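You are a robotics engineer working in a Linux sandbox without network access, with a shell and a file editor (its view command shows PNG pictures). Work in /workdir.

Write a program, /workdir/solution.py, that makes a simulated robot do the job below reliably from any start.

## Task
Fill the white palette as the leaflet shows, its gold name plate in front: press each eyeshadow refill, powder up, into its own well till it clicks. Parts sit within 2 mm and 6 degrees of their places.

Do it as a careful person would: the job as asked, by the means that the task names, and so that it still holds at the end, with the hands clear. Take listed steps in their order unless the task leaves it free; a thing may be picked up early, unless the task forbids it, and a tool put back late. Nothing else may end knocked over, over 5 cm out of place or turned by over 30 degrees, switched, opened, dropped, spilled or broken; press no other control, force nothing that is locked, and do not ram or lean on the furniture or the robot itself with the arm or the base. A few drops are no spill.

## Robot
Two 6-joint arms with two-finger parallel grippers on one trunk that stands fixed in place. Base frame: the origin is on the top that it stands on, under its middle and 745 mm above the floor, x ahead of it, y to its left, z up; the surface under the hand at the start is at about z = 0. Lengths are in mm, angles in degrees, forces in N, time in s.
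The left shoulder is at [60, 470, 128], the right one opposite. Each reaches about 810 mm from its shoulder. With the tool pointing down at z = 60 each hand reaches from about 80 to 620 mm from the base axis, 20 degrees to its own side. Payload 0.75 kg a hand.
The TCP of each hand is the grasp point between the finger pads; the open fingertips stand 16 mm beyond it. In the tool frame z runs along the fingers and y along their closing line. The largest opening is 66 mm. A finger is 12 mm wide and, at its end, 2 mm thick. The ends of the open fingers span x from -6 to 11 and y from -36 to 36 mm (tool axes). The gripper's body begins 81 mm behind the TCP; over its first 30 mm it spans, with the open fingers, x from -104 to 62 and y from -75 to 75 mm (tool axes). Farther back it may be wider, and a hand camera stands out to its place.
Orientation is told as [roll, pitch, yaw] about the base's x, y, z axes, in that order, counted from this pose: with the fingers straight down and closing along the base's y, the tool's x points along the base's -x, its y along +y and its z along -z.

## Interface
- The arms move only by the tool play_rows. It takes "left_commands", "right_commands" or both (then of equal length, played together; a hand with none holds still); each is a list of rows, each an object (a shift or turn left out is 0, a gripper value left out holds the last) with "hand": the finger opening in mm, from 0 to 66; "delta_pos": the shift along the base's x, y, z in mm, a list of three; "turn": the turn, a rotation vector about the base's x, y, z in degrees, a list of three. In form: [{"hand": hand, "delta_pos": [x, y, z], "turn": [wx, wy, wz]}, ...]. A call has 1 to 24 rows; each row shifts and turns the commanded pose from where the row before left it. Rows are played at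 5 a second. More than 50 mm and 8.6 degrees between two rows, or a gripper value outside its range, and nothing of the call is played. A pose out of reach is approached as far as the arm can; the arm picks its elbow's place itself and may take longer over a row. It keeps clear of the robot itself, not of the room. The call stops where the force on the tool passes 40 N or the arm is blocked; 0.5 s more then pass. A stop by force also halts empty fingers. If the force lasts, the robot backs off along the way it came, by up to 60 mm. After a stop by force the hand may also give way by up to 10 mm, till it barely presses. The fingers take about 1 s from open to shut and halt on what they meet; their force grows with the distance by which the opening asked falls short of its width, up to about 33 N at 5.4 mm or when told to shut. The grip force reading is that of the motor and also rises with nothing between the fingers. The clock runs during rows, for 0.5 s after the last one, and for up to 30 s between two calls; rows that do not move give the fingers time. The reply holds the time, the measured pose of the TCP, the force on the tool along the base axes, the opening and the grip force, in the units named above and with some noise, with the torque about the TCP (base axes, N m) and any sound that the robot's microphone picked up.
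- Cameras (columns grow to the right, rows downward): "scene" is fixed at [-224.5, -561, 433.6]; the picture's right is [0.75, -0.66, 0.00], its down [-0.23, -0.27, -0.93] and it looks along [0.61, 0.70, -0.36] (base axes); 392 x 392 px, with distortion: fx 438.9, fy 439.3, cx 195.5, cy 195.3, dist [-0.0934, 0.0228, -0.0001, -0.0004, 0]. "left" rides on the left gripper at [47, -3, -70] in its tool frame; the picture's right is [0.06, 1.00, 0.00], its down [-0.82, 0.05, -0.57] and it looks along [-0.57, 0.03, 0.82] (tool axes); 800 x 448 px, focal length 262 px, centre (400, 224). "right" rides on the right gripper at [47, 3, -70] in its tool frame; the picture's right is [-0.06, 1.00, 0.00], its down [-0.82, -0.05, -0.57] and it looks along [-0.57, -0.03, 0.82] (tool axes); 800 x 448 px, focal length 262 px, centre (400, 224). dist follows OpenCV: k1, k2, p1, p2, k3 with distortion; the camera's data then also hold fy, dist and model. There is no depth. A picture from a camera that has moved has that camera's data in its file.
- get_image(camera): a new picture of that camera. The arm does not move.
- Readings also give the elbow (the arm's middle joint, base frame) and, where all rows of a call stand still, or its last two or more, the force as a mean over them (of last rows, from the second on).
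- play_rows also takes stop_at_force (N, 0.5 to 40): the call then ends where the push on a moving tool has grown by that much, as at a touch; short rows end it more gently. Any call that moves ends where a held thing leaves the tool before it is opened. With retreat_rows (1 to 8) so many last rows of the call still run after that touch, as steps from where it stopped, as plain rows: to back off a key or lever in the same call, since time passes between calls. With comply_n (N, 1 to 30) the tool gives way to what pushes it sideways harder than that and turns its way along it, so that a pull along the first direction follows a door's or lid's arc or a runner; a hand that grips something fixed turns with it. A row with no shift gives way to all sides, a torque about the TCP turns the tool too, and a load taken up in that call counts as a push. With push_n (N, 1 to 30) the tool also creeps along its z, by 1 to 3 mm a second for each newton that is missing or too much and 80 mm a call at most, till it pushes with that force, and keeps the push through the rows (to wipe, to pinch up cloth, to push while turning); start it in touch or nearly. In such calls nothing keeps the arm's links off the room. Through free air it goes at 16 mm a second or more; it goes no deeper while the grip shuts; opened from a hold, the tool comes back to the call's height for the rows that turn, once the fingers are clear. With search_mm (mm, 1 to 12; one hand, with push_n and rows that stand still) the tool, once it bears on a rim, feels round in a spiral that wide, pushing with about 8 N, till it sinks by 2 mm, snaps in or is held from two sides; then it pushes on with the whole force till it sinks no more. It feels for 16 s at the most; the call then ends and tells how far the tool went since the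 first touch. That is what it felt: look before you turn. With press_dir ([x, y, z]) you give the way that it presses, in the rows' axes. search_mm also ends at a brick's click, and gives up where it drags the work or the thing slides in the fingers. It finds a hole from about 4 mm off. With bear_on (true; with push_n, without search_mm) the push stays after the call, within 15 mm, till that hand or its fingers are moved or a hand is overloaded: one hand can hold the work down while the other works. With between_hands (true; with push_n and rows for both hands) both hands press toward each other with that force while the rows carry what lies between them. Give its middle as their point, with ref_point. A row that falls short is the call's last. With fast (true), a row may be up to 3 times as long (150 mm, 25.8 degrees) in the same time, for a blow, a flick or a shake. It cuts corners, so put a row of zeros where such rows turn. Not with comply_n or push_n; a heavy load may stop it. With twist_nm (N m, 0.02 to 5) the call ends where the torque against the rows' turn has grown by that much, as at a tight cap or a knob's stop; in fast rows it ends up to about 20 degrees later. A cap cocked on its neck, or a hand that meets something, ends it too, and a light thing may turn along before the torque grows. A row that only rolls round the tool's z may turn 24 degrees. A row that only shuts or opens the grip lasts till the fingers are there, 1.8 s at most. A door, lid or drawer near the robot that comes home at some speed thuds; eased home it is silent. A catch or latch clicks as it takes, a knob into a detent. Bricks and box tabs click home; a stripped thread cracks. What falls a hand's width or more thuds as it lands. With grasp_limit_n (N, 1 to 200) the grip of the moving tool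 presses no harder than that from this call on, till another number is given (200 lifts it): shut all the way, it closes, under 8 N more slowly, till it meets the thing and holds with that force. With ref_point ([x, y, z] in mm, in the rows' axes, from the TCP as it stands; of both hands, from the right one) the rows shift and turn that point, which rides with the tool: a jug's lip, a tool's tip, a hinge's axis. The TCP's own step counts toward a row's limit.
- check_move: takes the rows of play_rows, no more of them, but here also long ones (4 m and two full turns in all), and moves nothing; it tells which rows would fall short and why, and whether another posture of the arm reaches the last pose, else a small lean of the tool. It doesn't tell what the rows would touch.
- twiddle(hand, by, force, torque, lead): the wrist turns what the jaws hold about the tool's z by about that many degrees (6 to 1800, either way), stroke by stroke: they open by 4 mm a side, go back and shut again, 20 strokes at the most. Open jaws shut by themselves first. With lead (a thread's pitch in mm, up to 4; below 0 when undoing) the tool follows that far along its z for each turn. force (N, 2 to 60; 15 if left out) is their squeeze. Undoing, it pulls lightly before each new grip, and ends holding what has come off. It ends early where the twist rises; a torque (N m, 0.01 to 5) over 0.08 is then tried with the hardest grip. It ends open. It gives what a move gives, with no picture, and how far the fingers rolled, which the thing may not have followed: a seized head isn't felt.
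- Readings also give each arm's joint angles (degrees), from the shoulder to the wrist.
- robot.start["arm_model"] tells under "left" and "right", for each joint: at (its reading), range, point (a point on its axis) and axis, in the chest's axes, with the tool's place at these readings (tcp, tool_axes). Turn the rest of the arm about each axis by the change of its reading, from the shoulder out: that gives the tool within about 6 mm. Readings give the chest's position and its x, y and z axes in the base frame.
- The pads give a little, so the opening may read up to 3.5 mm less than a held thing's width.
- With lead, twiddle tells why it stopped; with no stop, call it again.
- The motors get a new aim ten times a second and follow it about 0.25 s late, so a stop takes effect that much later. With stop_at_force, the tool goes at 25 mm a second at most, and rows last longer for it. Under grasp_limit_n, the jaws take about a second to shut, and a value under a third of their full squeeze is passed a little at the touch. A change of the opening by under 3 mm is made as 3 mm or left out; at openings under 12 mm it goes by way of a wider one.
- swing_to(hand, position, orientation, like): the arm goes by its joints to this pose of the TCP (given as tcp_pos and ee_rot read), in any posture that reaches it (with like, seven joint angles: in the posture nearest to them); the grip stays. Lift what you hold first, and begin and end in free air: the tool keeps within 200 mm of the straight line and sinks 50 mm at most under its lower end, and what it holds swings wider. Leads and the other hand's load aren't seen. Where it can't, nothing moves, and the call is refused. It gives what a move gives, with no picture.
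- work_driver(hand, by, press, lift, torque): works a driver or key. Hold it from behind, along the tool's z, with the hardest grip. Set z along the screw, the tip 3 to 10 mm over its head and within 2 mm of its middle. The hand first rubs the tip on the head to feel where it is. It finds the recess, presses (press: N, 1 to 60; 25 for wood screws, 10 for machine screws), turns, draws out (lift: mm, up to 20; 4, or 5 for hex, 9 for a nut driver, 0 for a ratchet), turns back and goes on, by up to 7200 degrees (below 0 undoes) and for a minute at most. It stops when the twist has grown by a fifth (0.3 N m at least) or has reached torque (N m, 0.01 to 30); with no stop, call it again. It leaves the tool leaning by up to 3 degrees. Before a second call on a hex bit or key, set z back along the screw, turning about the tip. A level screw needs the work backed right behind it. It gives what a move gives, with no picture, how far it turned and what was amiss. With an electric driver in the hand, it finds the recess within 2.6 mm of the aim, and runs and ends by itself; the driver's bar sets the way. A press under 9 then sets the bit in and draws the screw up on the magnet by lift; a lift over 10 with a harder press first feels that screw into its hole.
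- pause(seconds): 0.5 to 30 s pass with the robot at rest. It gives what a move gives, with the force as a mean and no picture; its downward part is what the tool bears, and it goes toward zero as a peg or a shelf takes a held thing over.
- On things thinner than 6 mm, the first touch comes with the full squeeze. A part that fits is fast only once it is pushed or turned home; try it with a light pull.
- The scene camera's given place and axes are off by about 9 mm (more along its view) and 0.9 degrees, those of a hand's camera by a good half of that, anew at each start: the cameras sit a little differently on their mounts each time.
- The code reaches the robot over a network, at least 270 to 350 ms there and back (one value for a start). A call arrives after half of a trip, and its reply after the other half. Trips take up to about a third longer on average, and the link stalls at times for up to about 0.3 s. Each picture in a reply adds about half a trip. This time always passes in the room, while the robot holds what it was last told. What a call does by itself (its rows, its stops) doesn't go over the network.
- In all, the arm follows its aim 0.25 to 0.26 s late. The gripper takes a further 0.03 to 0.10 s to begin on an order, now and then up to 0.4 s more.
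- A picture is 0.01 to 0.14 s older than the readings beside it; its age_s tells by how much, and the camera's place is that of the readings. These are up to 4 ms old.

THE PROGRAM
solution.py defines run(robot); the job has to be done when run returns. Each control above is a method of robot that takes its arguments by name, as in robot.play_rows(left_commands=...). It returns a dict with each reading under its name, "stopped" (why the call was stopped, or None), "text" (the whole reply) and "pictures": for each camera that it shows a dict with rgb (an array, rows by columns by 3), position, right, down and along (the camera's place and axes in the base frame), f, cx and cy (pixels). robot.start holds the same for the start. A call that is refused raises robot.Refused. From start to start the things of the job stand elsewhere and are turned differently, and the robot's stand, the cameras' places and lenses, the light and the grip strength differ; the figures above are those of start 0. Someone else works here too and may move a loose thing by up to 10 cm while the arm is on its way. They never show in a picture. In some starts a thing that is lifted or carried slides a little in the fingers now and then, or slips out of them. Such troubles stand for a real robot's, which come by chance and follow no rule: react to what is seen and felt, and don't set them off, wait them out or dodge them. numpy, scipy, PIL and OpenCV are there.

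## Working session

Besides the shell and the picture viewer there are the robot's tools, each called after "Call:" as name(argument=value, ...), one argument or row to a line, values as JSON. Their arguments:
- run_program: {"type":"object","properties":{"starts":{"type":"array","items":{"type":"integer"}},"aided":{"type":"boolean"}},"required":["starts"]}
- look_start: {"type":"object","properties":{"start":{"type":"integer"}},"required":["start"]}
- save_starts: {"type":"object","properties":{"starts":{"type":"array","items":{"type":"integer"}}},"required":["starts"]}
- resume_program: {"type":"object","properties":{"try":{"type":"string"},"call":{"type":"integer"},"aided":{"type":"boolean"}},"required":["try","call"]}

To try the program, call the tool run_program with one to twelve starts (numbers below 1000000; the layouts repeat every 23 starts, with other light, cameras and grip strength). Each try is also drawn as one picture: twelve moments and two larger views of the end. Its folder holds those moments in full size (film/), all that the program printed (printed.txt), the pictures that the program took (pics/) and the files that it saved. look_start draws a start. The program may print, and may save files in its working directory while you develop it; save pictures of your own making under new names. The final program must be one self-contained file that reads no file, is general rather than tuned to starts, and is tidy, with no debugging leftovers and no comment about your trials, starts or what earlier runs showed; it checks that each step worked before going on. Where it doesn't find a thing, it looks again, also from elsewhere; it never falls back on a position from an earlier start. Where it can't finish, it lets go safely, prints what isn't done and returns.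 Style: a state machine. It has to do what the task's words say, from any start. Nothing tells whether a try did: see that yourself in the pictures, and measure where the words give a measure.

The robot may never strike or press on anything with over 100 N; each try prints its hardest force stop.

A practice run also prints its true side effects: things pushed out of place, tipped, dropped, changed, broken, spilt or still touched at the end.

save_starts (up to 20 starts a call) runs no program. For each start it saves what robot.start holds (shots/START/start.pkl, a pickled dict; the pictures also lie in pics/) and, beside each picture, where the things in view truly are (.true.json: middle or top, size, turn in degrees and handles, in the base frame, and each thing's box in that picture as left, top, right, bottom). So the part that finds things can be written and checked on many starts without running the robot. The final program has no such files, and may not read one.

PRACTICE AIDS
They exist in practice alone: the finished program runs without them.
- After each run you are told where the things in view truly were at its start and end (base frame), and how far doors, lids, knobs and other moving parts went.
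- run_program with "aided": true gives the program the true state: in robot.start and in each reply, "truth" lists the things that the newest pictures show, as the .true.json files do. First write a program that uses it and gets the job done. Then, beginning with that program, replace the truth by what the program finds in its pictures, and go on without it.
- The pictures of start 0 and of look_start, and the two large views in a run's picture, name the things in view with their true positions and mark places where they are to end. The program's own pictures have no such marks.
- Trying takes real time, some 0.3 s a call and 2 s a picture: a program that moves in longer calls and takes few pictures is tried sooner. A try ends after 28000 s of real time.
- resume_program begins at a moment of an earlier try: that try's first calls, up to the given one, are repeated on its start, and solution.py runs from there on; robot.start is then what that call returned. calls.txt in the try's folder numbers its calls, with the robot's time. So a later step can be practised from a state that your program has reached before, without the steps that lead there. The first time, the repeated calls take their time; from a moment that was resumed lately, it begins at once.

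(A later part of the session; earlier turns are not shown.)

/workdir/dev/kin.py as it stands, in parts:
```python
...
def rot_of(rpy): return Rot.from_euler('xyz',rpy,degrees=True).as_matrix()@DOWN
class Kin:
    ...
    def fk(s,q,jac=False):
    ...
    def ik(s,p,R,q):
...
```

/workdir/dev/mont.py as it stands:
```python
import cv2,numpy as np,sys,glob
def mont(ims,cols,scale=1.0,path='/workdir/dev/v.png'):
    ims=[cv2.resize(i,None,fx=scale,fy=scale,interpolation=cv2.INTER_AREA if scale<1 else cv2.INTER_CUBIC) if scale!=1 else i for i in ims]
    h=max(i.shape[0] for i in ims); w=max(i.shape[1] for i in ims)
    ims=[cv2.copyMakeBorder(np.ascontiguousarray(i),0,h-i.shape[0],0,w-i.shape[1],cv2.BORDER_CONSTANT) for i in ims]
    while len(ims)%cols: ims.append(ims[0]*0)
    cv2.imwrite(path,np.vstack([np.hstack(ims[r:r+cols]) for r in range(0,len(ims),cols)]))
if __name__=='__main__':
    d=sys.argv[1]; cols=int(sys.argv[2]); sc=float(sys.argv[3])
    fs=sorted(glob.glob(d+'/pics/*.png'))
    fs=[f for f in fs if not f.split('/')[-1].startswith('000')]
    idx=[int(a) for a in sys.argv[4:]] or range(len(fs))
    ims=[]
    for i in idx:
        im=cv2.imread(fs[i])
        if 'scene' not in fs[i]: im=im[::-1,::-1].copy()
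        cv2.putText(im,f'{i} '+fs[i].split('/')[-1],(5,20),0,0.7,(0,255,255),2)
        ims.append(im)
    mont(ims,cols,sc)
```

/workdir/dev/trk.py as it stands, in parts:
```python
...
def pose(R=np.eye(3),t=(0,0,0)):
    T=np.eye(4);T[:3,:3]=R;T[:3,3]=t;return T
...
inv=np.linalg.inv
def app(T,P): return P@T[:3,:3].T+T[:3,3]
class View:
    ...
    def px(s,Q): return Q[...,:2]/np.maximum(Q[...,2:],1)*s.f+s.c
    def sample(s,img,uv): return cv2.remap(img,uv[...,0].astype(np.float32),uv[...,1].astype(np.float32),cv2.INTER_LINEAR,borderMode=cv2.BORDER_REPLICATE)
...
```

```bash
cd /workdir/dev; cat > an4.py <<'EOF'
import pickle,sys,numpy as np
from kin import *
np.set_printoptions(precision=2,suppress=True,linewidth=170)
log=pickle.load(open('../runs/006_start7/log.pkl','rb'))
s=log[0][2];h='right';K=Kin(s,h)
for k,a,r in log[1:]:
    if k=='pic': continue
    if a[0] in('j5',) or (a[0]=='j0' and r['t']<42):
        pc,Rc=K.fk(a[1])
        print(a[0],r['t'],np.array(r[h+'_tcp_pos'])-pc,r[h+'_ee_rot'],np.array(r[h+'_joint angles'])[J],r[h+'_wrist_force'],r[h+'_torque'],r['left_tcp_pos'])
print(r['text'])
EOF
python3 an4.py
```

```text
j0 18.7 [-3.1  -3.18  3.2 ] [0.3, -0.4, 0.2] [66.6 35.7 64.7 -0.2 79.2 66.4] [-0.8, -3.2, 1.3] [-0.1, 0.03, -0.03] [318.6, 278.6, 267.4]
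j0 19.7 [-3.6  -2.96  3.1 ] [0.3, -0.4, 0.2] [66.6 35.7 64.7 -0.2 79.2 66.4] [-4.0, -9.4, 0.1] [0.05, 0.02, -0.03] [318.5, 278.6, 267.4]
j0 20.7 [-3.61 -2.94  3.  ] [0.3, -0.4, 0.1] [66.5 35.7 64.7 -0.2 79.2 66.4] [-2.7, -5.5, 1.6] [-0.13, 0.03, 0.0] [318.5, 278.7, 267.5]
j0 21.8 [-3.11 -2.92  3.  ] [0.3, -0.4, 0.1] [66.4 35.7 64.7 -0.2 79.2 66.3] [-1.3, -2.4, 2.6] [-0.22, 0.07, -0.02] [318.5, 278.7, 267.6]
j0 22.9 [-3.11 -2.79  2.7 ] [0.3, -0.4, 0.1] [66.3 35.7 64.7 -0.2 79.1 66.2] [-3.3, -4.1, 2.4] [-0.06, 0.04, -0.04] [318.5, 278.8, 267.7]
j0 23.9 [-2.81 -3.07  2.5 ] [0.3, -0.2, 0.0] [66.2 35.7 64.7 -0.1 79.1 66.2] [-1.9, -4.0, 1.8] [0.03, -0.09, 0.02] [318.5, 278.8, 267.7]
j0 24.9 [-2.71 -2.95  2.4 ] [0.3, -0.2, -0.1] [66.1 35.8 64.7  0.  79.1 66.2] [-1.8, -2.4, 1.7] [-0.03, -0.1, 0.03] [318.4, 278.9, 267.8]
j0 26.0 [-2.71 -3.02  2.2 ] [0.3, -0.2, -0.2] [66.  35.8 64.7  0.  79.1 66.2] [-2.3, -3.6, 1.2] [0.1, -0.13, 0.05] [318.4, 278.9, 267.9]
j0 27.0 [-2.41 -3.5   1.8 ] [0.2, -0.2, -0.3] [65.9 35.8 64.7  0.  79.2 66.2] [-6.4, -12.1, -0.9] [0.21, -0.16, -0.05] [318.3, 279.3, 268.1]
j0 28.0 [-2.21 -3.48  2.1 ] [0.2, -0.3, -0.6] [65.9 35.8 64.7 -0.2 79.2 66.5] [-2.4, -7.4, 0.4] [-0.03, 0.1, 0.03] [318.3, 279.4, 268.1]
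j0 32.4 [-1.41 -3.7   1.6 ] [0.1, -0.4, -0.7] [65.9 35.9 64.7 -0.3 79.2 66.7] [0.5, -0.7, 2.5] [-0.21, 0.18, 0.05] [318.2, 279.5, 268.4]
j0 33.4 [-1.11 -4.02  1.3 ] [0.1, -0.4, -0.8] [65.9 35.9 64.7 -0.3 79.2 66.7] [-2.5, -4.9, 0.3] [-0.03, 0.08, -0.03] [318.2, 279.5, 268.5]
j0 34.4 [-0.71 -3.95  1.1 ] [0.2, -0.4, -0.6] [65.9 35.9 64.7 -0.2 79.1 66.5] [0.4, 0.5, 2.3] [-0.25, 0.02, -0.06] [318.2, 279.5, 268.6]
j0 35.5 [-0.31 -3.87  0.6 ] [0.2, -0.4, -0.6] [65.9 35.9 64.8 -0.2 78.9 66.5] [3.3, 6.6, 3.5] [-0.29, 0.08, 0.02] [318.2, 279.6, 268.6]
j0 36.5 [-0.01 -4.19  0.1 ] [0.2, -0.4, -0.5] [66.  35.9 64.8 -0.2 78.9 66.5] [1.6, 2.2, 2.9] [-0.27, 0.04, 0.01] [318.1, 279.2, 268.5]
j0 37.5 [-0.01 -4.22 -0.1 ] [0.2, -0.4, -0.4] [66.1 35.9 64.8 -0.2 78.9 66.5] [0.1, -0.1, 1.5] [-0.08, -0.03, 0.03] [318.1, 279.2, 268.6]
j0 38.6 [-0.51 -3.94 -0.2 ] [0.2, -0.4, -0.4] [66.1 36.  64.9 -0.2 78.9 66.5] [1.5, 0.5, 2.3] [-0.12, 0.0, 0.01] [318.1, 279.2, 268.6]
j0 39.6 [-0.1  -4.16 -0.3 ] [0.2, -0.3, -0.4] [66.1 36.  64.9 -0.2 78.9 66.5] [1.1, 0.7, 2.0] [-0.1, 0.01, 0.08] [318.1, 279.3, 268.7]
j0 40.6 [ 0.2  -4.38 -0.5 ] [0.2, -0.3, -0.3] [66.2 36.  64.9 -0.2 78.9 66.5] [-0.8, 0.6, 0.8] [-0.12, 0.0, 0.03] [318.1, 279.3, 268.7]
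j0 41.6 [ 0.5 -4.6 -0.6] [0.2, -0.3, -0.2] [66.2 36.  64.9 -0.2 78.9 66.4] [-1.9, -5.3, 0.8] [-0.1, -0.06, 0.01] [318.1, 279.3, 268.8]
j5 257.3 [-2.4 -4.3 -4.9] [-0.4, 0.3, 0.0] [66.4 36.6 64.7  0.1 79.2 66.3] [0.7, 1.8, 0.8] [0.01, 0.07, -0.01] [317.1, 280.2, 271.2]
j5 258.3 [-1.4 -5.3 -4.6] [-0.7, 0.0, 0.2] [66.4 36.6 64.6 -0.3 79.4 66.2] [-2.8, -9.5, -2.8] [0.24, -0.05, -0.04] [317.1, 280.2, 271.2]
j5 259.4 [-1.4 -5.2 -4.5] [-0.7, 0.0, 0.2] [66.4 36.6 64.6 -0.3 79.4 66.2] [-3.0, -9.0, -2.2] [0.2, -0.02, -0.02] [317.1, 280.2, 271.2]
j5 260.4 [-1.6 -4.9 -4.3] [-0.7, 0.0, 0.6] [66.4 36.6 64.6 -0.3 79.4 65.9] [-3.1, -6.6, -2.5] [0.14, -0.08, -0.01] [317.1, 280.2, 271.2]
j5 261.4 [-1.5 -4.2 -3.6] [-0.6, -0.1, 0.9] [66.4 36.6 64.4 -0.3 79.5 65.6] [-6.4, -12.8, -2.5] [0.23, -0.1, -0.02] [317.1, 280.2, 271.2]
j5 262.4 [-1.5 -4.1 -3.5] [-0.6, -0.1, 1.2] [66.4 36.6 64.4 -0.3 79.5 65.3] [-1.5, -4.5, -0.3] [-0.05, 0.06, 0.01] [317.1, 280.2, 271.2]
j5 266.3 [-1.5 -3.8 -3.4] [-0.5, -0.1, 1.2] [66.5 36.6 64.3 -0.3 79.5 65.3] [-1.5, -1.8, -0.1] [0.0, 0.01, -0.02] [317.1, 280.2, 271.2]
j5 267.3 [-1.5 -3.8 -3.3] [-0.5, -0.1, 1.2] [66.5 36.6 64.3 -0.3 79.5 65.3] [0.2, 0.5, 1.4] [-0.14, 0.1, 0.01] [317.1, 280.2, 271.2]
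j5 268.4 [-1.6 -3.6 -3.4] [-0.5, -0.1, 0.9] [66.5 36.6 64.3 -0.3 79.4 65.6] [1.0, 1.9, 1.7] [-0.21, 0.16, 0.0] [317.1, 280.2, 271.2]
j5 269.4 [-1.6 -3.6 -3.4] [-0.5, -0.1, 0.9] [66.5 36.6 64.3 -0.3 79.4 65.6] [0.7, 2.1, 1.7] [-0.19, 0.1, 0.01] [317.1, 280.2, 271.2]
j5 270.4 [-1.6 -3.6 -3.5] [-0.5, -0.1, 0.6] [66.5 36.6 64.3 -0.3 79.4 65.9] [-0.2, -1.4, 0.2] [-0.14, 0.08, 0.0] [317.1, 280.2, 271.2]
j5 271.5 [-1.5 -3.4 -3.5] [-0.4, -0.2, 0.2] [66.5 36.6 64.3 -0.3 79.3 66.2] [1.0, 2.0, 1.7] [-0.23, 0.14, 0.03] [317.1, 280.2, 271.2]
j5 272.5 [-1.4 -3.2 -3.6] [-0.3, -0.2, -0.1] [66.5 36.6 64.3 -0.3 79.3 66.6] [1.4, 3.3, 1.3] [-0.21, 0.08, 0.0] [317.1, 280.2, 271.2]
j5 273.5 [-1.4 -3.2 -3.7] [-0.3, -0.2, -0.2] [66.5 36.6 64.4 -0.3 79.2 66.6] [3.2, 6.9, 2.3] [-0.2, 0.11, 0.01] [317.1, 280.2, 271.2]
j5 274.6 [-1.4 -3.1 -3.9] [-0.3, -0.2, -0.6] [66.5 36.6 64.4 -0.3 79.2 67. ] [4.2, 9.0, 3.4] [-0.25, 0.12, 0.01] [317.1, 280.2, 271.2]
j5 275.6 [-1.2 -3.2 -4. ] [-0.3, -0.2, -0.6] [66.5 36.6 64.4 -0.3 79.1 67. ] [3.6, 8.1, 1.5] [-0.19, 0.13, 0.04] [317.1, 280.2, 271.2]
j5 276.6 [-1.2 -3.1 -4.2] [-0.2, -0.2, -0.9] [66.5 36.6 64.5 -0.3 79.  67.4] [4.7, 9.4, 2.2] [-0.21, 0.12, 0.04] [317.1, 280.2, 271.2]
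j5 277.7 [-1.2 -2.9 -4.5] [-0.2, -0.3, -1.3] [66.5 36.6 64.5 -0.3 78.9 67.8] [3.9, 8.6, 2.7] [-0.2, 0.09, 0.04] [317.1, 280.2, 271.2]
j5 281.6 [-1.8 -3.9 -7.1] [-0.4, -0.2, -1.3] [66.5 36.6 65.  -0.3 78.6 67.8] [3.8, 8.5, 2.1] [-0.13, 0.11, 0.01] [317.1, 280.2, 271.2]
j5 282.6 [-1.9 -4.  -7.1] [-0.4, -0.2, -1.0] [66.5 36.6 65.1 -0.3 78.6 67.5] [3.0, 5.0, 1.0] [-0.02, 0.03, -0.04] [317.1, 280.2, 271.2]
j5 283.6 [-1.9 -4.  -7.1] [-0.4, -0.2, -1.0] [66.5 36.6 65.1 -0.3 78.6 67.5] [-2.0, -3.1, -1.2] [0.19, -0.09, -0.03] [317.1, 280.2, 271.2]
j5 284.7 [-1.9 -4.  -7. ] [-0.4, -0.2, -0.7] [66.5 36.6 65.1 -0.3 78.7 67.2] [1.1, 2.8, -0.3] [0.24, -0.09, 0.02] [317.1, 280.2, 271.2]
j5 285.7 [-1.9 -4.  -6.9] [-0.4, -0.2, -0.5] [66.5 36.6 65.1 -0.3 78.7 67. ] [1.5, 2.4, -1.9] [0.2, -0.13, -0.03] [317.1, 280.2, 271.2]
j5 286.7 [-2.  -4.6 -6.5] [-0.5, -0.1, -0.2] [66.5 36.6 65.1 -0.3 78.8 66.7] [-2.8, -5.8, -2.3] [0.22, -0.08, 0.0] [317.1, 280.2, 271.2]
t: 291.4
left_tcp_pos: [317.1, 280.2, 271.2]
left_ee_rot: [0.4, 0.5, 0.0]
left_wrist_force: [0.2, 0.2, 0.7]
left_torque: [-0.03, 0.0, 0.0]
left_opening: 65.9
left_gripper_force: 0.1
left_joint angles: [36.5, -6.6, 0.0, 89.4, -0.1, 97.9, 36.4]
left_elbow: [80.0, 454.9, 432.9]
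right_tcp_pos: [268.9, 7.3, 200.9]
right_ee_rot: [0.3, -0.5, -0.2]
right_wrist_force: [-7.9, -20.3, -7.6]
right_torque: [0.16, -0.04, 0.0]
right_opening: 65.9
right_gripper_force: 0.0
right_joint angles: [66.5, 36.8, 0.0, 40.1, -0.3, 102.7, 66.6]
right_elbow: [151.0, -262.0, 332.8]
right joints allow a turn about the tool's z of: [100.0, -240.0]
chest position: [0.1, -0.0, 128.0]
chest axes: [[1.0, 0.0, 0.0], [0.0, 1.0, 0.0], [0.0, 0.0, 1.0]]
```

```bash
cd /workdir; cat dev/kin.py > solution.py; cat >> solution.py <<'EOF'
import pickle
def run(robot):
    s = robot.start
    log=[]
    h='right'; K=Kin(s,h)
    st={'p':np.array(s[h+'_tcp_pos'])}
    def mv(d,n=None,still=0,tag='',turn=(0,0,0),**kw):
        d=np.array(d,float)
        n = n or max(1,int(np.ceil(np.linalg.norm(d)/25)))
        r=robot.play_rows(**{h+'_commands':[{'delta_pos':list(d/n),'turn':list(np.array(turn)/n)}]*n+[{}]*still},**kw)
        st['p']=st['p']+d; log.append((tag,st['p'].copy(),r)); return r
    def pause(t,tag='pause'):
        r=robot.pause(seconds=t); log.append((tag,st['p'].copy(),r))
    robot.play_rows(left_commands=[{'delta_pos':[0,30,0]}]*4)
    mv(np.array([270,10,150])-st['p'])
    mv([0,0,-50])
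    for k in range(12): pause(1)
    for k in range(12): mv([0,0,0],tag='zero')
    for k in range(12): mv([0,0,-0.02],tag='tiny')
    for k in range(8): pause(1)
    for k in range(16): mv([0,0,-0.5],tag='z.5')
    for k in range(8): pause(1)
    for k in range(10): mv([0,0,-2],n=4,tag='z2')
    for k in range(16): mv([0.3,0,0],tag='x.3')
    mv([0,0,120])
    pickle.dump(log,open('log.pkl','wb'))
EOF
```

```text
(no output)
```

Call:
run_program(
  starts=[7],
  aided=true,
)

```text
start 7: the program ran to its end; ended at 132 s after 98 calls; force stops 0; side effects: none; picture: runs/007_start7/film.png
truly, at the start (base frame, mm): white refill palette middle [297.0, 10.0, 17.0], turned -90.0 degrees; cream eyeshadow refill middle [365.0, -215.0, 16.0], turned -90.0 degrees; pink eyeshadow refill middle [245.0, 165.0, 16.0], turned -90.0 degrees; gold eyeshadow refill middle [245.0, -145.0, 16.0], turned -90.0 degrees; orange eyeshadow refill middle [365.0, 235.0, 16.0], turned -90.0 degrees; red eyeshadow refill middle [365.0, 165.0, 16.0], turned -90.0 degrees; purple eyeshadow refill middle [245.0, -215.0, 16.0], turned -90.0 degrees; teal eyeshadow refill middle [259.0, 217.0, 16.0], turned -81.0 degrees; brown eyeshadow refill middle [365.0, -145.0, 16.0], turned -90.0 degrees; black eyeshadow refill middle [305.0, 200.0, 16.0], turned -90.0 degrees; grey work board middle [325.0, 10.0, 5.0], turned -90.0 degrees; palette leaflet middle [592.0, 10.0, 133.0], turned -90.0 degrees
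truly, at the end (base frame, mm): white refill palette middle [379.0, -35.0, 17.0], turned -89.0 degrees; cream eyeshadow refill middle [365.0, -215.0, 16.0], turned -90.0 degrees; pink eyeshadow refill middle [245.0, 165.0, 16.0], turned -90.0 degrees; gold eyeshadow refill middle [245.0, -145.0, 16.0], turned -90.0 degrees; orange eyeshadow refill middle [365.0, 235.0, 16.0], turned -90.0 degrees; red eyeshadow refill middle [365.0, 165.0, 16.0], turned -90.0 degrees; purple eyeshadow refill middle [245.0, -215.0, 16.0], turned -90.0 degrees; teal eyeshadow refill middle [259.0, 217.0, 16.0], turned -81.0 degrees; brown eyeshadow refill middle [365.0, -145.0, 16.0], turned -90.0 degrees; black eyeshadow refill middle [305.0, 200.0, 16.0], turned -90.0 degrees; grey work board middle [325.0, 10.0, 5.0], turned -90.0 degrees; palette leaflet middle [592.0, 10.0, 133.0], turned -90.0 degrees
```

```bash
cd /workdir/dev; cat > an5.py <<'EOF'
import pickle,sys,numpy as np,glob
from kin import *
np.set_printoptions(precision=2,suppress=True,linewidth=170)
log=pickle.load(open(sorted(glob.glob('../runs/*'))[-1]+'/log.pkl','rb'))
h='right'
for t,p,r in log:
    print(t,r['t'],*(np.array(r[h+'_tcp_pos'])-p).round(1),'|',*np.array(r[h+'_joint angles'])[[0,1,3,4,5]],'|',*r[h+'_wrist_force'],'|',*r[h+'_torque'][:2])
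EOF
python3 an5.py
```

```text
 4.1 -2.1 -5.1 0.7 | 66.4 35.2 52.6 -0.1 93.0 | -7.7 -16.6 -4.1 | -0.24 0.15
 5.4 -1.6 -1.8 7.4 | 66.5 35.7 60.0 -0.1 84.3 | 1.1 2.0 4.0 | -0.16 0.17
pause 7.2 -1.9 -2.1 5.3 | 66.5 35.7 60.4 -0.1 84.0 | -0.1 1.9 4.8 | -0.18 0.16
pause 9.0 -2.1 -2.4 4.4 | 66.5 35.7 60.5 -0.1 84.0 | -0.8 -1.7 3.1 | -0.11 0.09
pause 10.8 -2.2 -2.5 4.0 | 66.6 35.8 60.5 -0.2 84.0 | -0.3 -2.9 2.4 | -0.11 0.13
pause 12.7 -2.2 -2.3 3.8 | 66.6 35.8 60.5 -0.2 84.0 | -0.7 -4.1 1.8 | -0.07 0.12
pause 14.5 -2.3 -2.3 3.4 | 66.6 35.8 60.6 -0.2 84.0 | -2.3 -3.2 1.5 | -0.1 0.09
pause 16.3 -2.3 -2.2 3.0 | 66.6 35.9 60.6 -0.2 84.0 | -0.6 -3.0 1.3 | -0.09 0.07
pause 18.1 -2.4 -2.2 2.7 | 66.6 35.9 60.6 -0.2 83.9 | -2.0 -3.9 2.3 | -0.06 0.05
pause 19.9 -2.6 -2.2 2.5 | 66.6 35.9 60.6 -0.2 83.9 | -1.3 -3.4 1.7 | -0.04 0.11
pause 21.8 -2.7 -2.2 2.2 | 66.6 35.9 60.6 -0.2 83.9 | -0.7 -3.7 1.1 | -0.05 0.04
pause 23.6 -2.6 -2.3 1.7 | 66.6 36.0 60.6 -0.2 83.9 | -1.0 -2.9 1.1 | 0.0 0.04
pause 25.4 -2.6 -2.3 1.5 | 66.6 36.0 60.6 -0.2 83.9 | -0.3 -2.9 1.2 | -0.02 0.05
pause 27.2 -2.7 -2.3 1.3 | 66.6 36.0 60.6 -0.2 83.9 | -1.8 -3.6 1.9 | -0.07 0.04
zero 28.2 -2.6 -2.3 1.2 | 66.6 36.0 60.6 -0.2 83.9 | -0.7 -2.4 1.2 | -0.01 0.01
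zero 29.3 -2.6 -2.3 1.1 | 66.6 36.0 60.6 -0.2 83.9 | -0.9 -2.2 1.0 | -0.01 0.04
zero 30.3 -2.6 -2.3 1.0 | 66.6 36.1 60.6 -0.2 83.9 | -1.2 -3.2 0.9 | -0.03 0.06
zero 31.3 -2.6 -2.3 0.9 | 66.6 36.1 60.6 -0.2 83.9 | -1.6 -3.3 0.9 | -0.02 0.05
zero 32.4 -2.6 -2.3 0.8 | 66.6 36.1 60.6 -0.2 83.9 | -1.2 -4.0 1.5 | -0.02 0.05
zero 33.4 -2.6 -2.3 0.7 | 66.6 36.1 60.6 -0.2 83.9 | -0.7 -2.8 1.4 | 0.01 0.03
zero 34.4 -2.8 -2.3 0.5 | 66.6 36.1 60.6 -0.2 83.9 | -1.4 -3.1 0.5 | 0.01 0.03
zero 35.5 -2.8 -2.3 0.4 | 66.6 36.1 60.6 -0.2 83.9 | -0.8 -3.7 0.5 | -0.03 0.0
zero 36.5 -2.8 -2.3 0.2 | 66.6 36.1 60.6 -0.2 83.9 | -0.9 -2.9 1.0 | 0.0 0.02
zero 37.5 -2.9 -2.3 0.2 | 66.6 36.1 60.6 -0.2 83.9 | -1.0 -2.3 1.0 | -0.08 0.05
zero 38.5 -2.9 -2.3 0.1 | 66.6 36.1 60.6 -0.2 83.9 | -0.9 -2.2 1.1 | -0.01 0.06
zero 39.6 -2.9 -2.3 0.0 | 66.6 36.2 60.6 -0.2 83.9 | -0.9 -1.8 0.9 | -0.01 0.04
tiny 40.6 -2.8 -2.2 0.1 | 66.6 36.2 60.6 -0.2 83.9 | -1.4 -2.6 0.8 | 0.03 0.0
tiny 41.6 -2.8 -2.2 0.0 | 66.6 36.2 60.6 -0.2 83.9 | -1.4 -2.9 0.4 | -0.03 0.02
tiny 42.7 -2.8 -2.2 -0.0 | 66.6 36.2 60.6 -0.2 83.9 | -0.9 -2.1 0.3 | 0.01 0.01
tiny 43.7 -2.8 -2.2 -0.1 | 66.6 36.2 60.6 -0.2 83.9 | -1.0 -2.5 0.2 | -0.01 0.02
tiny 44.7 -2.8 -2.2 -0.2 | 66.6 36.2 60.6 -0.2 83.9 | -2.2 -2.2 0.6 | -0.01 0.04
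tiny 45.8 -2.8 -2.2 -0.2 | 66.6 36.2 60.6 -0.2 83.9 | -0.9 -2.3 0.0 | 0.0 0.01
tiny 46.8 -2.8 -2.3 -0.3 | 66.6 36.2 60.6 -0.2 83.9 | -0.9 -1.4 0.2 | 0.01 -0.01
tiny 47.8 -2.8 -2.5 -0.4 | 66.6 36.2 60.6 -0.2 83.9 | -1.2 -1.8 0.0 | -0.03 0.02
tiny 48.9 -2.8 -2.5 -0.5 | 66.6 36.2 60.6 -0.2 83.9 | -0.4 -2.3 1.4 | -0.04 0.04
tiny 49.9 -2.8 -2.5 -0.5 | 66.6 36.2 60.6 -0.2 83.9 | -0.8 -1.4 0.1 | 0.0 -0.01
tiny 50.9 -2.8 -2.5 -0.6 | 66.6 36.2 60.6 -0.2 83.9 | -1.0 -2.9 0.0 | 0.01 0.02
tiny 52.0 -2.8 -2.5 -0.7 | 66.6 36.3 60.6 -0.2 83.9 | -1.0 -2.7 0.9 | -0.02 0.03
pause 53.8 -2.8 -2.5 -0.8 | 66.6 36.3 60.6 -0.2 83.9 | -0.6 -2.7 0.1 | -0.04 0.04
pause 55.6 -2.8 -2.5 -0.9 | 66.6 36.3 60.6 -0.2 83.9 | -1.0 -2.0 0.1 | 0.05 0.03
pause 57.4 -2.9 -2.4 -0.9 | 66.6 36.3 60.6 -0.2 83.9 | -0.9 -1.0 0.2 | -0.02 0.03
pause 59.2 -2.9 -2.4 -1.0 | 66.6 36.3 60.6 -0.2 83.9 | -0.5 -1.4 1.0 | 0.0 0.0
pause 61.0 -2.9 -2.4 -1.1 | 66.6 36.3 60.6 -0.2 83.9 | -0.2 -1.6 -0.5 | -0.02 -0.01
pause 62.9 -2.9 -2.4 -1.2 | 66.6 36.3 60.6 -0.2 83.9 | -0.5 -1.4 0.5 | 0.0 0.02
pause 64.7 -2.9 -2.4 -1.3 | 66.6 36.3 60.6 -0.2 83.9 | 0.0 -0.8 -0.2 | -0.02 0.0
pause 66.5 -2.9 -2.4 -1.4 | 66.6 36.3 60.6 -0.2 83.9 | 0.5 -1.5 0.0 | 0.02 0.03
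z.5 67.5 -2.7 -2.4 -1.1 | 66.6 36.3 60.6 -0.2 83.9 | 0.1 -0.5 0.9 | -0.08 0.01
z.5 68.6 -2.6 -2.2 -0.7 | 66.6 36.4 60.6 -0.2 83.8 | 0.9 2.8 2.7 | -0.21 0.12
z.5 69.6 -2.6 -2.3 -0.4 | 66.6 36.4 60.7 -0.2 83.8 | 1.4 2.3 2.6 | -0.21 0.11
z.5 70.7 -2.5 -1.8 0.0 | 66.6 36.4 60.7 -0.2 83.6 | 3.0 5.4 3.5 | -0.22 0.14
z.5 71.7 -2.5 -1.9 0.2 | 66.6 36.4 60.7 -0.2 83.6 | 2.0 5.1 3.6 | -0.21 0.16
z.5 72.8 -2.4 -1.9 0.5 | 66.6 36.4 60.8 -0.2 83.6 | 0.8 4.9 2.3 | -0.3 0.13
z.5 73.8 -2.3 -2.1 0.6 | 66.6 36.4 60.8 -0.2 83.5 | -0.2 -0.2 2.2 | -0.21 0.05
z.5 74.8 -2.1 -1.8 0.9 | 66.6 36.4 60.8 -0.2 83.4 | 1.4 3.9 3.3 | -0.22 0.12
z.5 75.8 -2.3 -2.1 0.7 | 66.6 36.4 61.0 -0.2 83.3 | 3.0 6.3 4.6 | -0.22 0.11
z.5 76.8 -2.3 -2.0 0.9 | 66.6 36.4 61.0 -0.2 83.2 | 0.8 3.5 3.0 | -0.25 0.08
z.5 77.9 -2.2 -2.4 -0.2 | 66.6 36.4 61.3 -0.2 83.0 | 2.3 6.6 3.3 | -0.22 0.09
z.5 78.9 -2.2 -2.5 -0.1 | 66.6 36.4 61.3 -0.2 83.0 | 0.4 2.9 2.7 | -0.23 0.08
z.5 79.9 -2.2 -2.4 0.4 | 66.6 36.4 61.4 -0.2 83.0 | 1.0 4.1 3.5 | -0.24 0.11
z.5 81.0 -1.9 -1.9 0.5 | 66.6 36.4 61.4 -0.2 82.7 | 2.0 5.8 3.3 | -0.26 0.1
z.5 82.0 -2.1 -2.6 -0.6 | 66.6 36.5 61.7 -0.2 82.5 | 3.5 7.7 3.7 | -0.25 0.14
z.5 83.0 -2.1 -2.7 -0.3 | 66.6 36.5 61.7 -0.2 82.5 | 0.1 0.5 2.3 | -0.17 0.07
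pause 84.9 -2.1 -2.8 -0.6 | 66.6 36.5 61.8 -0.2 82.5 | 0.3 0.2 1.6 | -0.14 0.08
pause 86.7 -2.2 -2.8 -0.9 | 66.6 36.5 61.8 -0.2 82.5 | -0.2 0.2 1.0 | -0.08 0.07
pause 88.5 -2.2 -2.9 -1.1 | 66.5 36.5 61.8 -0.2 82.5 | -0.4 -0.5 2.2 | -0.05 0.07
pause 90.3 -2.1 -3.0 -1.3 | 66.5 36.5 61.8 -0.2 82.5 | -0.1 -1.2 0.6 | -0.05 0.01
pause 92.2 -2.1 -3.1 -1.4 | 66.5 36.5 61.8 -0.2 82.5 | -0.2 -1.7 1.6 | -0.07 0.03
pause 94.0 -1.9 -3.0 -1.5 | 66.5 36.5 61.8 -0.2 82.5 | 0.0 -1.6 0.7 | -0.04 0.01
pause 95.8 -1.9 -3.0 -1.6 | 66.5 36.6 61.8 -0.2 82.5 | -0.8 -0.7 0.5 | -0.04 0.01
pause 97.6 -1.9 -3.1 -1.7 | 66.5 36.6 61.8 -0.2 82.5 | -0.4 -1.0 0.3 | -0.05 0.05
z2 99.2 -1.6 -2.6 0.1 | 66.5 36.6 61.9 -0.2 82.3 | 1.0 2.3 2.4 | -0.24 0.11
z2 100.9 -1.6 -2.1 1.5 | 66.5 36.6 61.9 -0.2 82.1 | 1.0 3.3 2.9 | -0.24 0.13
z2 102.5 -1.5 -2.5 0.7 | 66.5 36.6 62.4 -0.2 81.5 | 1.5 6.8 3.5 | -0.2 0.1
z2 104.1 -1.5 -2.3 2.3 | 66.5 36.6 62.5 -0.2 81.4 | 0.7 0.6 2.1 | -0.22 0.1
z2 105.8 -1.5 -2.6 1.9 | 66.5 36.6 62.9 -0.2 80.9 | 3.1 4.9 4.2 | -0.19 0.12
z2 107.4 -1.3 -2.8 2.3 | 66.5 36.7 63.2 -0.2 80.6 | 2.0 5.8 3.7 | -0.23 0.11
z2 109.0 -1.7 -2.8 2.2 | 66.5 36.7 63.6 -0.2 80.1 | 2.2 4.4 4.4 | -0.21 0.07
z2 110.7 -1.4 -2.4 3.7 | 66.5 36.7 63.6 -0.2 79.9 | 0.1 0.3 3.8 | -0.24 0.11
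z2 112.3 -1.4 -2.3 4.3 | 66.5 36.7 63.8 -0.2 79.7 | 0.1 3.5 4.3 | -0.19 0.08
z2 113.9 -1.4 -2.5 4.9 | 66.5 36.8 64.1 -0.2 79.4 | -2.4 -4.3 2.1 | -0.1 0.07
x.3 115.0 -1.6 -2.6 4.7 | 66.5 36.8 64.1 -0.2 79.4 | -1.6 -3.3 2.7 | -0.18 0.08
x.3 116.0 -1.9 -2.6 4.4 | 66.5 36.8 64.1 -0.2 79.4 | -1.3 -0.7 3.6 | -0.25 0.12
x.3 117.0 -2.3 -3.0 4.0 | 66.5 36.8 64.1 -0.2 79.4 | -1.1 -0.9 3.8 | -0.21 0.09
x.3 118.1 -2.6 -3.0 3.7 | 66.5 36.8 64.2 -0.2 79.4 | -1.4 -1.6 3.2 | -0.22 0.09
x.3 119.1 -2.9 -3.1 3.5 | 66.5 36.9 64.2 -0.2 79.4 | -2.3 -0.9 2.8 | -0.15 0.09
x.3 120.1 -2.8 -3.1 3.2 | 66.4 36.9 64.2 -0.2 79.4 | -3.1 -6.1 1.7 | -0.1 0.01
x.3 121.2 -3.0 -3.1 3.0 | 66.4 36.9 64.2 -0.2 79.4 | -3.2 -6.8 0.2 | -0.04 0.04
x.3 122.2 -3.2 -3.1 2.9 | 66.4 36.9 64.2 -0.2 79.4 | -2.8 -6.2 1.8 | -0.09 0.06
x.3 123.2 -3.4 -3.2 2.7 | 66.4 36.9 64.1 -0.2 79.4 | -2.6 -5.3 0.8 | -0.09 0.03
x.3 124.2 -3.4 -3.3 2.7 | 66.4 37.0 64.1 -0.2 79.4 | -2.8 -6.9 1.5 | -0.04 0.04
x.3 125.3 -3.2 -3.5 2.6 | 66.3 37.0 64.1 -0.2 79.4 | -3.8 -7.7 1.1 | 0.01 -0.01
x.3 126.3 -3.4 -3.7 2.6 | 66.3 37.0 64.1 -0.2 79.4 | -3.7 -6.0 0.6 | 0.02 0.0
x.3 127.3 -2.9 -3.7 1.8 | 66.2 37.1 64.1 -0.2 79.4 | -6.1 -13.9 0.1 | -0.03 -0.02
x.3 128.3 -3.0 -3.6 1.4 | 66.2 37.2 64.0 -0.2 79.4 | -8.0 -16.3 -1.9 | 0.15 -0.07
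x.3 129.4 -3.2 -3.5 1.4 | 66.2 37.2 64.0 -0.2 79.4 | -4.3 -9.6 -0.2 | 0.08 -0.06
x.3 130.4 -3.0 -3.2 2.1 | 66.2 37.2 63.8 -0.2 79.4 | -7.3 -16.3 -2.1 | 0.18 -0.09
 132.2 -2.0 -2.2 1.5 | 66.1 38.0 39.5 -0.2 103.0 | -9.2 -19.7 -7.6 | 0.17 -0.07
```

```bash
cd /workdir/dev; cat > an6.py <<'EOF'
import pickle,sys,numpy as np
from kin import *
np.set_printoptions(precision=2,suppress=True,linewidth=170)
log=pickle.load(open('../runs/006_start7/log.pkl','rb'))
s=log[0][2];h='right';K=Kin(s,h)
X=[];Y=[]
for k,a,r in log[4:-1]:
    if k=='pic': continue
    q=np.array(r[h+'_joint angles'])[J]
    qr=K.ik(np.array(r[h+'_tcp_pos']),rot_of(r[h+'_ee_rot']),q)
    X.append(np.r_[r[h+'_wrist_force'],r[h+'_torque'],1]);Y.append(qr-a[1])
X=np.array(X);Y=np.array(Y)
B=np.linalg.lstsq(X,Y,rcond=None)[0]
print(B.T*10); print(Y.std(0),(X@B-Y).std(0))
Jm=K.fk(q*0+a[1],True)[2]; print(Jm.T)
EOF
python3 an6.py; python3 -c "
import cv2,numpy as np
from mont import mont
ims=[cv2.imread(f'../shots/{s}/pics/000_{h}.png')[::-1,::-1][200:320,250:550] for s in range(0,8) for h in ('left','right')]
mont(ims,4,1.3)
"
```

```text
[[ -0.27   0.12  -0.01   2.29   4.74  -3.7    1.09]
 [ -0.2    0.75  -2.79  -0.31  11.4   -1.17  -5.51]
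 [  0.26  -0.18  -0.07  -5.92 -13.44   3.07  18.56]
 [ -0.28   0.11   0.07   1.03   0.33  -9.39  -2.59]
 [ -0.22  -0.07  -0.55  -1.43  16.52  -2.16  -9.99]
 [  0.16  -0.08   0.03   2.01   1.72  -6.45   0.72]]
[0.09 0.71 0.27 0.12 0.27 0.13] [0.09 0.2  0.25 0.11 0.21 0.13]
[[-8.38  3.66  0.    0.    0.    1.  ]
 [-0.34 -0.77 -9.14 -0.92  0.4   0.  ]
 [-1.76 -4.02 -5.16 -0.92  0.4  -0.  ]
 [-3.15  1.38  0.    0.39  0.9  -0.17]
 [-1.4  -3.19  0.   -0.92  0.4   0.  ]
 [-0.   -0.    0.   -0.    0.   -1.  ]]
```

View /workdir/dev/v.png

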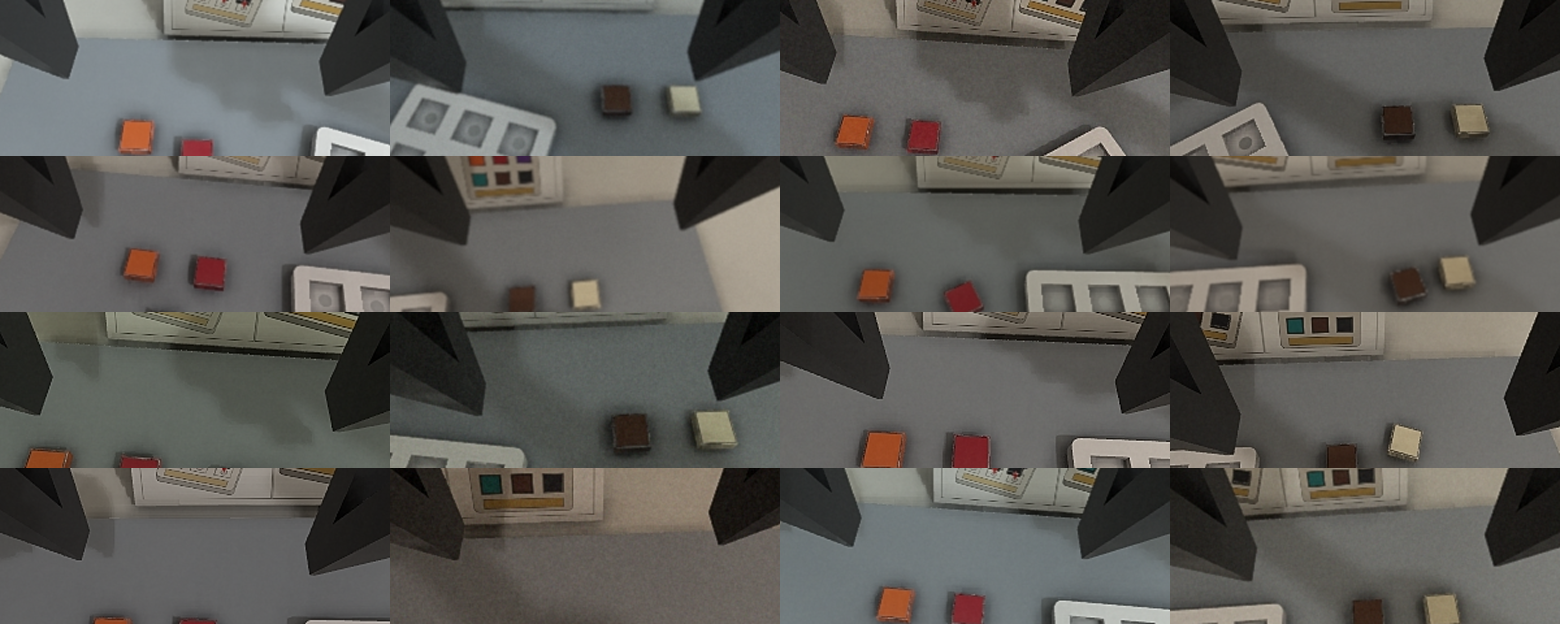

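```bash
cd /workdir/dev; cat > an7.py <<'EOF'
import pickle,numpy as np,cv2
from trk import *
from kin import rot_of
from scipy.optimize import least_squares
np.set_printoptions(precision=2,suppress=True,linewidth=170)
D=[]
for s in range(26):
    st=pickle.load(open(f'../shots/{s}/start.pkl','rb'))
    for h in ('left','right'):
        v=View(st['pictures'][h]); Tt=pose(rot_of(st[h+'_ee_rot']),st[h+'_tcp_pos']); X=inv(v.T)@Tt
        g=cv2.GaussianBlur(v.img.mean(2),(0,0),0.8)
        fb=np.median(g[205:215,385:415]); 
        pts=[]
        for sg in (-1,1):
            xs=slice(200,400) if sg<0 else slice(400,600)
            fd=np.percentile(g[200:250,xs],15)
            m=(g<(fd*0.55+fb*0.45)).astype(np.uint8); M=np.zeros_like(m); M[130:250,xs]=m[130:250,xs]
            M=cv2.morphologyEx(M,cv2.MORPH_OPEN,np.ones((3,3)))
            k,lab,stt,_=cv2.connectedComponentsWithStats(M); b=1+stt[1:,4].argmax()
            c=max(cv2.findContours((lab==b).astype(np.uint8),cv2.RETR_EXTERNAL,cv2.CHAIN_APPROX_NONE)[0],key=len)[:,0].astype(float)
            B=c[np.argmax(-c[:,1]-sg*0.3*c[:,0])]
            near=c[np.linalg.norm(c-B,axis=1)<35]
            A=near[np.argmax(-sg*near[:,0]+0.05*near[:,1])]
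            C=c[np.argmin(abs(np.linalg.norm(c-B,axis=1)-70)+100*(c[:,1]>B[1]+42)+100*(c[:,1]>247))]
            E=c[np.argmin(abs(np.linalg.norm(c-A,axis=1)-28)+100*(c[:,1]<A[1]+20))]
            pts+=[A,B,C,E]
        D.append((s,h,v,X,np.array(pts)))
        if s<2: print(s,h,X[:3,3],inv(X)[:3,3],v.f,np.array(pts).ravel())
print(set(d[2].f for d in D))
def model(x): 
    xa,xb,ya,yb=x[:4]
    return np.array([[xa,-ya,16],[xb,-yb,16],[xa,ya,16],[xb,yb,16]])
def res(x):
    P=model(np.r_[x[0],x[1],33,x[2]]);o=[]
    for i,(s,h,v,X,p) in enumerate(D):
        t=x[3+3*i:6+3*i]
        o.append((v.px(app(X,P+t))-p[[0,1,4,5]]).ravel()); o.append(t/8)
    return np.concatenate(o)
x=least_squares(res,np.r_[-6,6,33,np.zeros(3*len(D))],loss='soft_l1');print(x.x[:3]);t=x.x[3:].reshape(-1,3);print(t.mean(0),t.std(0),abs(t).max(0),np.median(abs(x.fun)))
# edge directions on the plane y=+-33.. as image slopes
for nm,i,j in (('near',1,2),('far',0,3)):
    o=[]
    for k,(s,h,v,X,p) in enumerate(D):
        for a,sg in ((0,-1),(4,1)):
            d=np.c_[(p[[a+i,a+j]]-v.c)/v.f,[1,1]]@X[:3,:3]; c=inv(X)[:3,3]-t[k]
            q=c+d*((sg*33-c[1])/d[:,1:2]); e=q[1]-q[0]; o.append(np.degrees(np.arctan2(e[0],-e[2])))
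    print(nm,np.percentile(o,[10,25,50,75,90]))
EOF
python3 an7.py
```

```text
0 left [ 0.18 -1.94 83.45] [ 46.29  -2.79 -69.41] 261.8 [303. 202. 299. 175. 231. 192. 291. 227. 490. 213. 498. 188. 564. 212. 499. 239.]
0 right [-0.24 -1.7  84.36] [ 46.98   3.13 -70.02] 261.8 [320. 210. 314. 186. 248. 210. 311. 236. 491. 201. 495. 177. 563. 193. 502. 227.]
1 left [ 0.67 -1.63 84.3 ] [ 47.07  -3.43 -69.87] 261.8 [327. 201. 324. 175. 257. 194. 317. 227. 507. 209. 515. 184. 582. 205. 518. 235.]
1 right [ 0.22 -1.87 84.36] [ 46.94   2.67 -70.07] 261.8 [307. 205. 299. 178. 233. 200. 297. 231. 495. 195. 500. 166. 568. 181. 495. 223.]
{261.8}
[-2.07  8.26 32.94]
[-0.98  0.96  1.37] [10.42  5.86 15.96] [ 67.89  35.29 108.47] 0.4459839741645055
near [16.72 18.08 19.09 19.84 20.61]
far [-49.47 -10.23  -8.78  -6.55  13.31]
```

```bash
cd /workdir/dev; cat > an7.py <<'EOF'
import pickle,numpy as np,cv2
from trk import *
from kin import rot_of
from mont import mont
from scipy.optimize import least_squares
np.set_printoptions(precision=2,suppress=True,linewidth=170)
def fmodel(g):
    xa,xb,an,af,yn=g; P=[];Tg=[];N=[]
    for sg in (-1,1):
        for u in np.linspace(0.2,0.8,8): P.append([xa+(xb-xa)*u,sg*33,16]);Tg.append([1,0,0]);N.append([0,-sg,0])
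        for u in np.linspace(1.5,14,12): P.append([xa-u*af,sg*33,16-u]);Tg.append([-af,0,-1]);N.append([0,-sg,0])
        for u in np.linspace(1.5,14,12): P.append([xb+u*an,sg*(33+yn),16-u]);Tg.append([an,0,-1]);N.append([1,0,0])
    return np.array(P),np.array(Tg,float),np.array(N,float)
def meas(v,T,P,Tg,N,L,chan):
    uv=v.px(app(T,P)); t=v.px(app(T,P+0.1*Tg))-uv; t/=np.linalg.norm(t,axis=1)[:,None]
    n=np.c_[t[:,1],-t[:,0]]; n*=np.sign(np.sum(n*(v.px(app(T,P+0.1*N))-uv),1))[:,None]
    s=np.arange(-L-3,L+3.01,0.5)
    prof=np.mean([v.sample(chan,uv[:,None]+n[:,None]*s[:,None]+t[:,None]*k) for k in (-1,0,1)],0)
    g=gaussian_filter1d(prof,1.4,axis=1,order=1)*2;g[:,:6]=0;g[:,-6:]=0
    k=np.clip(g.argmax(1),1,len(s)-2);i=np.arange(len(P));a,b,c=g[i,k-1],g[i,k],g[i,k+1]
    return uv+n*(s[k]+0.25*(a-c)/np.minimum(a-2*b+c,-1e-6))[:,None],n
G=np.array([-2,8.2,0.35,0.16,0]);D=[];ims=[]
for s in range(26):
    st=pickle.load(open(f'../shots/{s}/start.pkl','rb'))
    for h in ('left','right'):
        v=View(st['pictures'][h]); Tt=pose(rot_of(st[h+'_ee_rot']),st[h+'_tcp_pos']); X=inv(v.T)@Tt
        chan=np.log(v.img.max(2)+20); P,Tg,N=fmodel(G)
        b=cv2.GaussianBlur(chan,(0,0),1.5)
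        d=np.stack(np.meshgrid(*[np.arange(-12,12.1,1)]*3),-1).reshape(-1,3)
        uv=v.px(app(X,P));t=v.px(app(X,P+0.1*Tg))-uv; t/=np.linalg.norm(t,axis=1)[:,None]
        n=np.c_[t[:,1],-t[:,0]]; n*=np.sign(np.sum(n*(v.px(app(X,P+0.1*N))-uv),1))[:,None]
        uv=v.px(app(X,P[None]+d[:,None]))
        sc=np.minimum(v.sample(b,uv+2.5*n)-v.sample(b,uv-2.5*n),0.4).mean(1)-0.3*v.sample(b,uv-3*n).mean(1)
        t0=d[sc.argmax()]
        for L in (4,3,2):
            m,n=meas(v,X,P+t0,Tg,N,L,chan)
            r=least_squares(lambda t:np.sum((v.px(app(X,P+t))-m)*n,1),t0,loss='cauchy',f_scale=0.5);t0=r.x
        D.append((v,X,m,n,t0,np.median(abs(r.fun))))
t=np.array([d[4] for d in D]);print(t.T.round(1),np.array([d[5] for d in D]))
def res(x):
    P=fmodel(x[:5])[0];o=[]
    for i,(v,X,m,n,t0,_) in enumerate(D):
        t=x[5+3*i:8+3*i]; o.append(np.sum((v.px(app(X,P+t))-m)*n,1)); o.append(t/30)
    return np.concatenate(o)
x=least_squares(res,np.r_[G,t.ravel()],loss='soft_l1',f_scale=0.5);t=x.x[5:].reshape(-1,3);print(x.x[:5],t.mean(0),t.std(0),np.median(abs(x.fun)))
for i in (0,3,13,14):
    v,X,m,n,t0,_=D[i];im=cv2.resize(v.rgb[150:260,250:550,::-1],None,fx=2.6,fy=2.6,interpolation=cv2.INTER_CUBIC)
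    for p in v.px(app(X,fmodel(x.x[:5])[0]+t[i])): cv2.circle(im,tuple(((p-[250,150]+0.5)*2.6).astype(int)),1,(0,255,0),-1)
    ims.append(im)
mont(ims,2)
EOF
python3 an7.py
```

```text
[[ -0.2  -3.    0.2   3.   -2.1  -9.    0.8   0.8   9.9  -0.8  -1.7  12.4  -1.9   0.4  -3.3   3.2   2.9  -2.7   2.8  -5.1   2.9   6.4   8.1   8.8  -1.1   0.7  -5.8
    3.9   0.9   0.   -2.    0.8   0.2  -2.7   5.    3.4  -5.7   0.7   3.4   0.2   0.1 -11.   -3.2  -0.1   1.6  -4.7   0.1  -3.4   1.7  -1.4  -4.7   9.7]
 [ -0.9   2.    6.2   0.    1.8   3.2   5.4   2.3   0.4  -4.3  -7.8  -1.2  -0.5  -0.3   2.7  -2.1  -3.7  -1.1  -1.2  -4.2   1.8  -2.4  -4.9   5.8   5.4  -2.7   5.2
    5.7   4.2   3.1  -0.5   7.2   0.9   1.1   3.7   3.1  -3.7  -2.4  -2.4   3.1  -1.6   0.4  -1.8  -0.7   1.2  -5.4  -4.4   1.5  -0.5  -2.    1.   -4.9]
 [ -5.9   1.3  -2.2  -5.1   3.7   9.7  -2.7   0.3 -12.2   2.1   1.6  -7.8   6.4  -7.3   3.8   1.6   1.3  -3.6  -0.6   5.6   0.6  -1.7  -9.2 -13.1   6.4   2.    9.2
    2.8  -4.5  -2.5   5.5  -6.8  -8.4   3.2  -0.1  -0.4   5.7   0.7  -6.   -0.    3.2  14.6   9.4   6.9   2.8   0.7   3.1   1.3  -5.    5.    3.3  -4.4]] [0.35 0.1  0.24 0.25 0.36 0.25 0.13 0.08 0.25 0.25 0.17 0.5  0.26 0.23 0.2  0.37 0.21 0.2  0.14 0.31 0.22 0.27 0.17 0.25 0.22 0.39 0.3  0.2  0.17 0.19 0.14 0.2  0.38
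 0.3  0.33 0.4  0.14 0.27 0.28 0.15 0.1  0.18 0.1  0.26 0.26 0.16 0.1  0.1  0.14 0.21 0.25 0.25]
[-1.63  8.07  0.35  0.17  1.8 ] [0.05 0.22 0.27] [4.57 3.42 5.63] 0.22596111157605778
```

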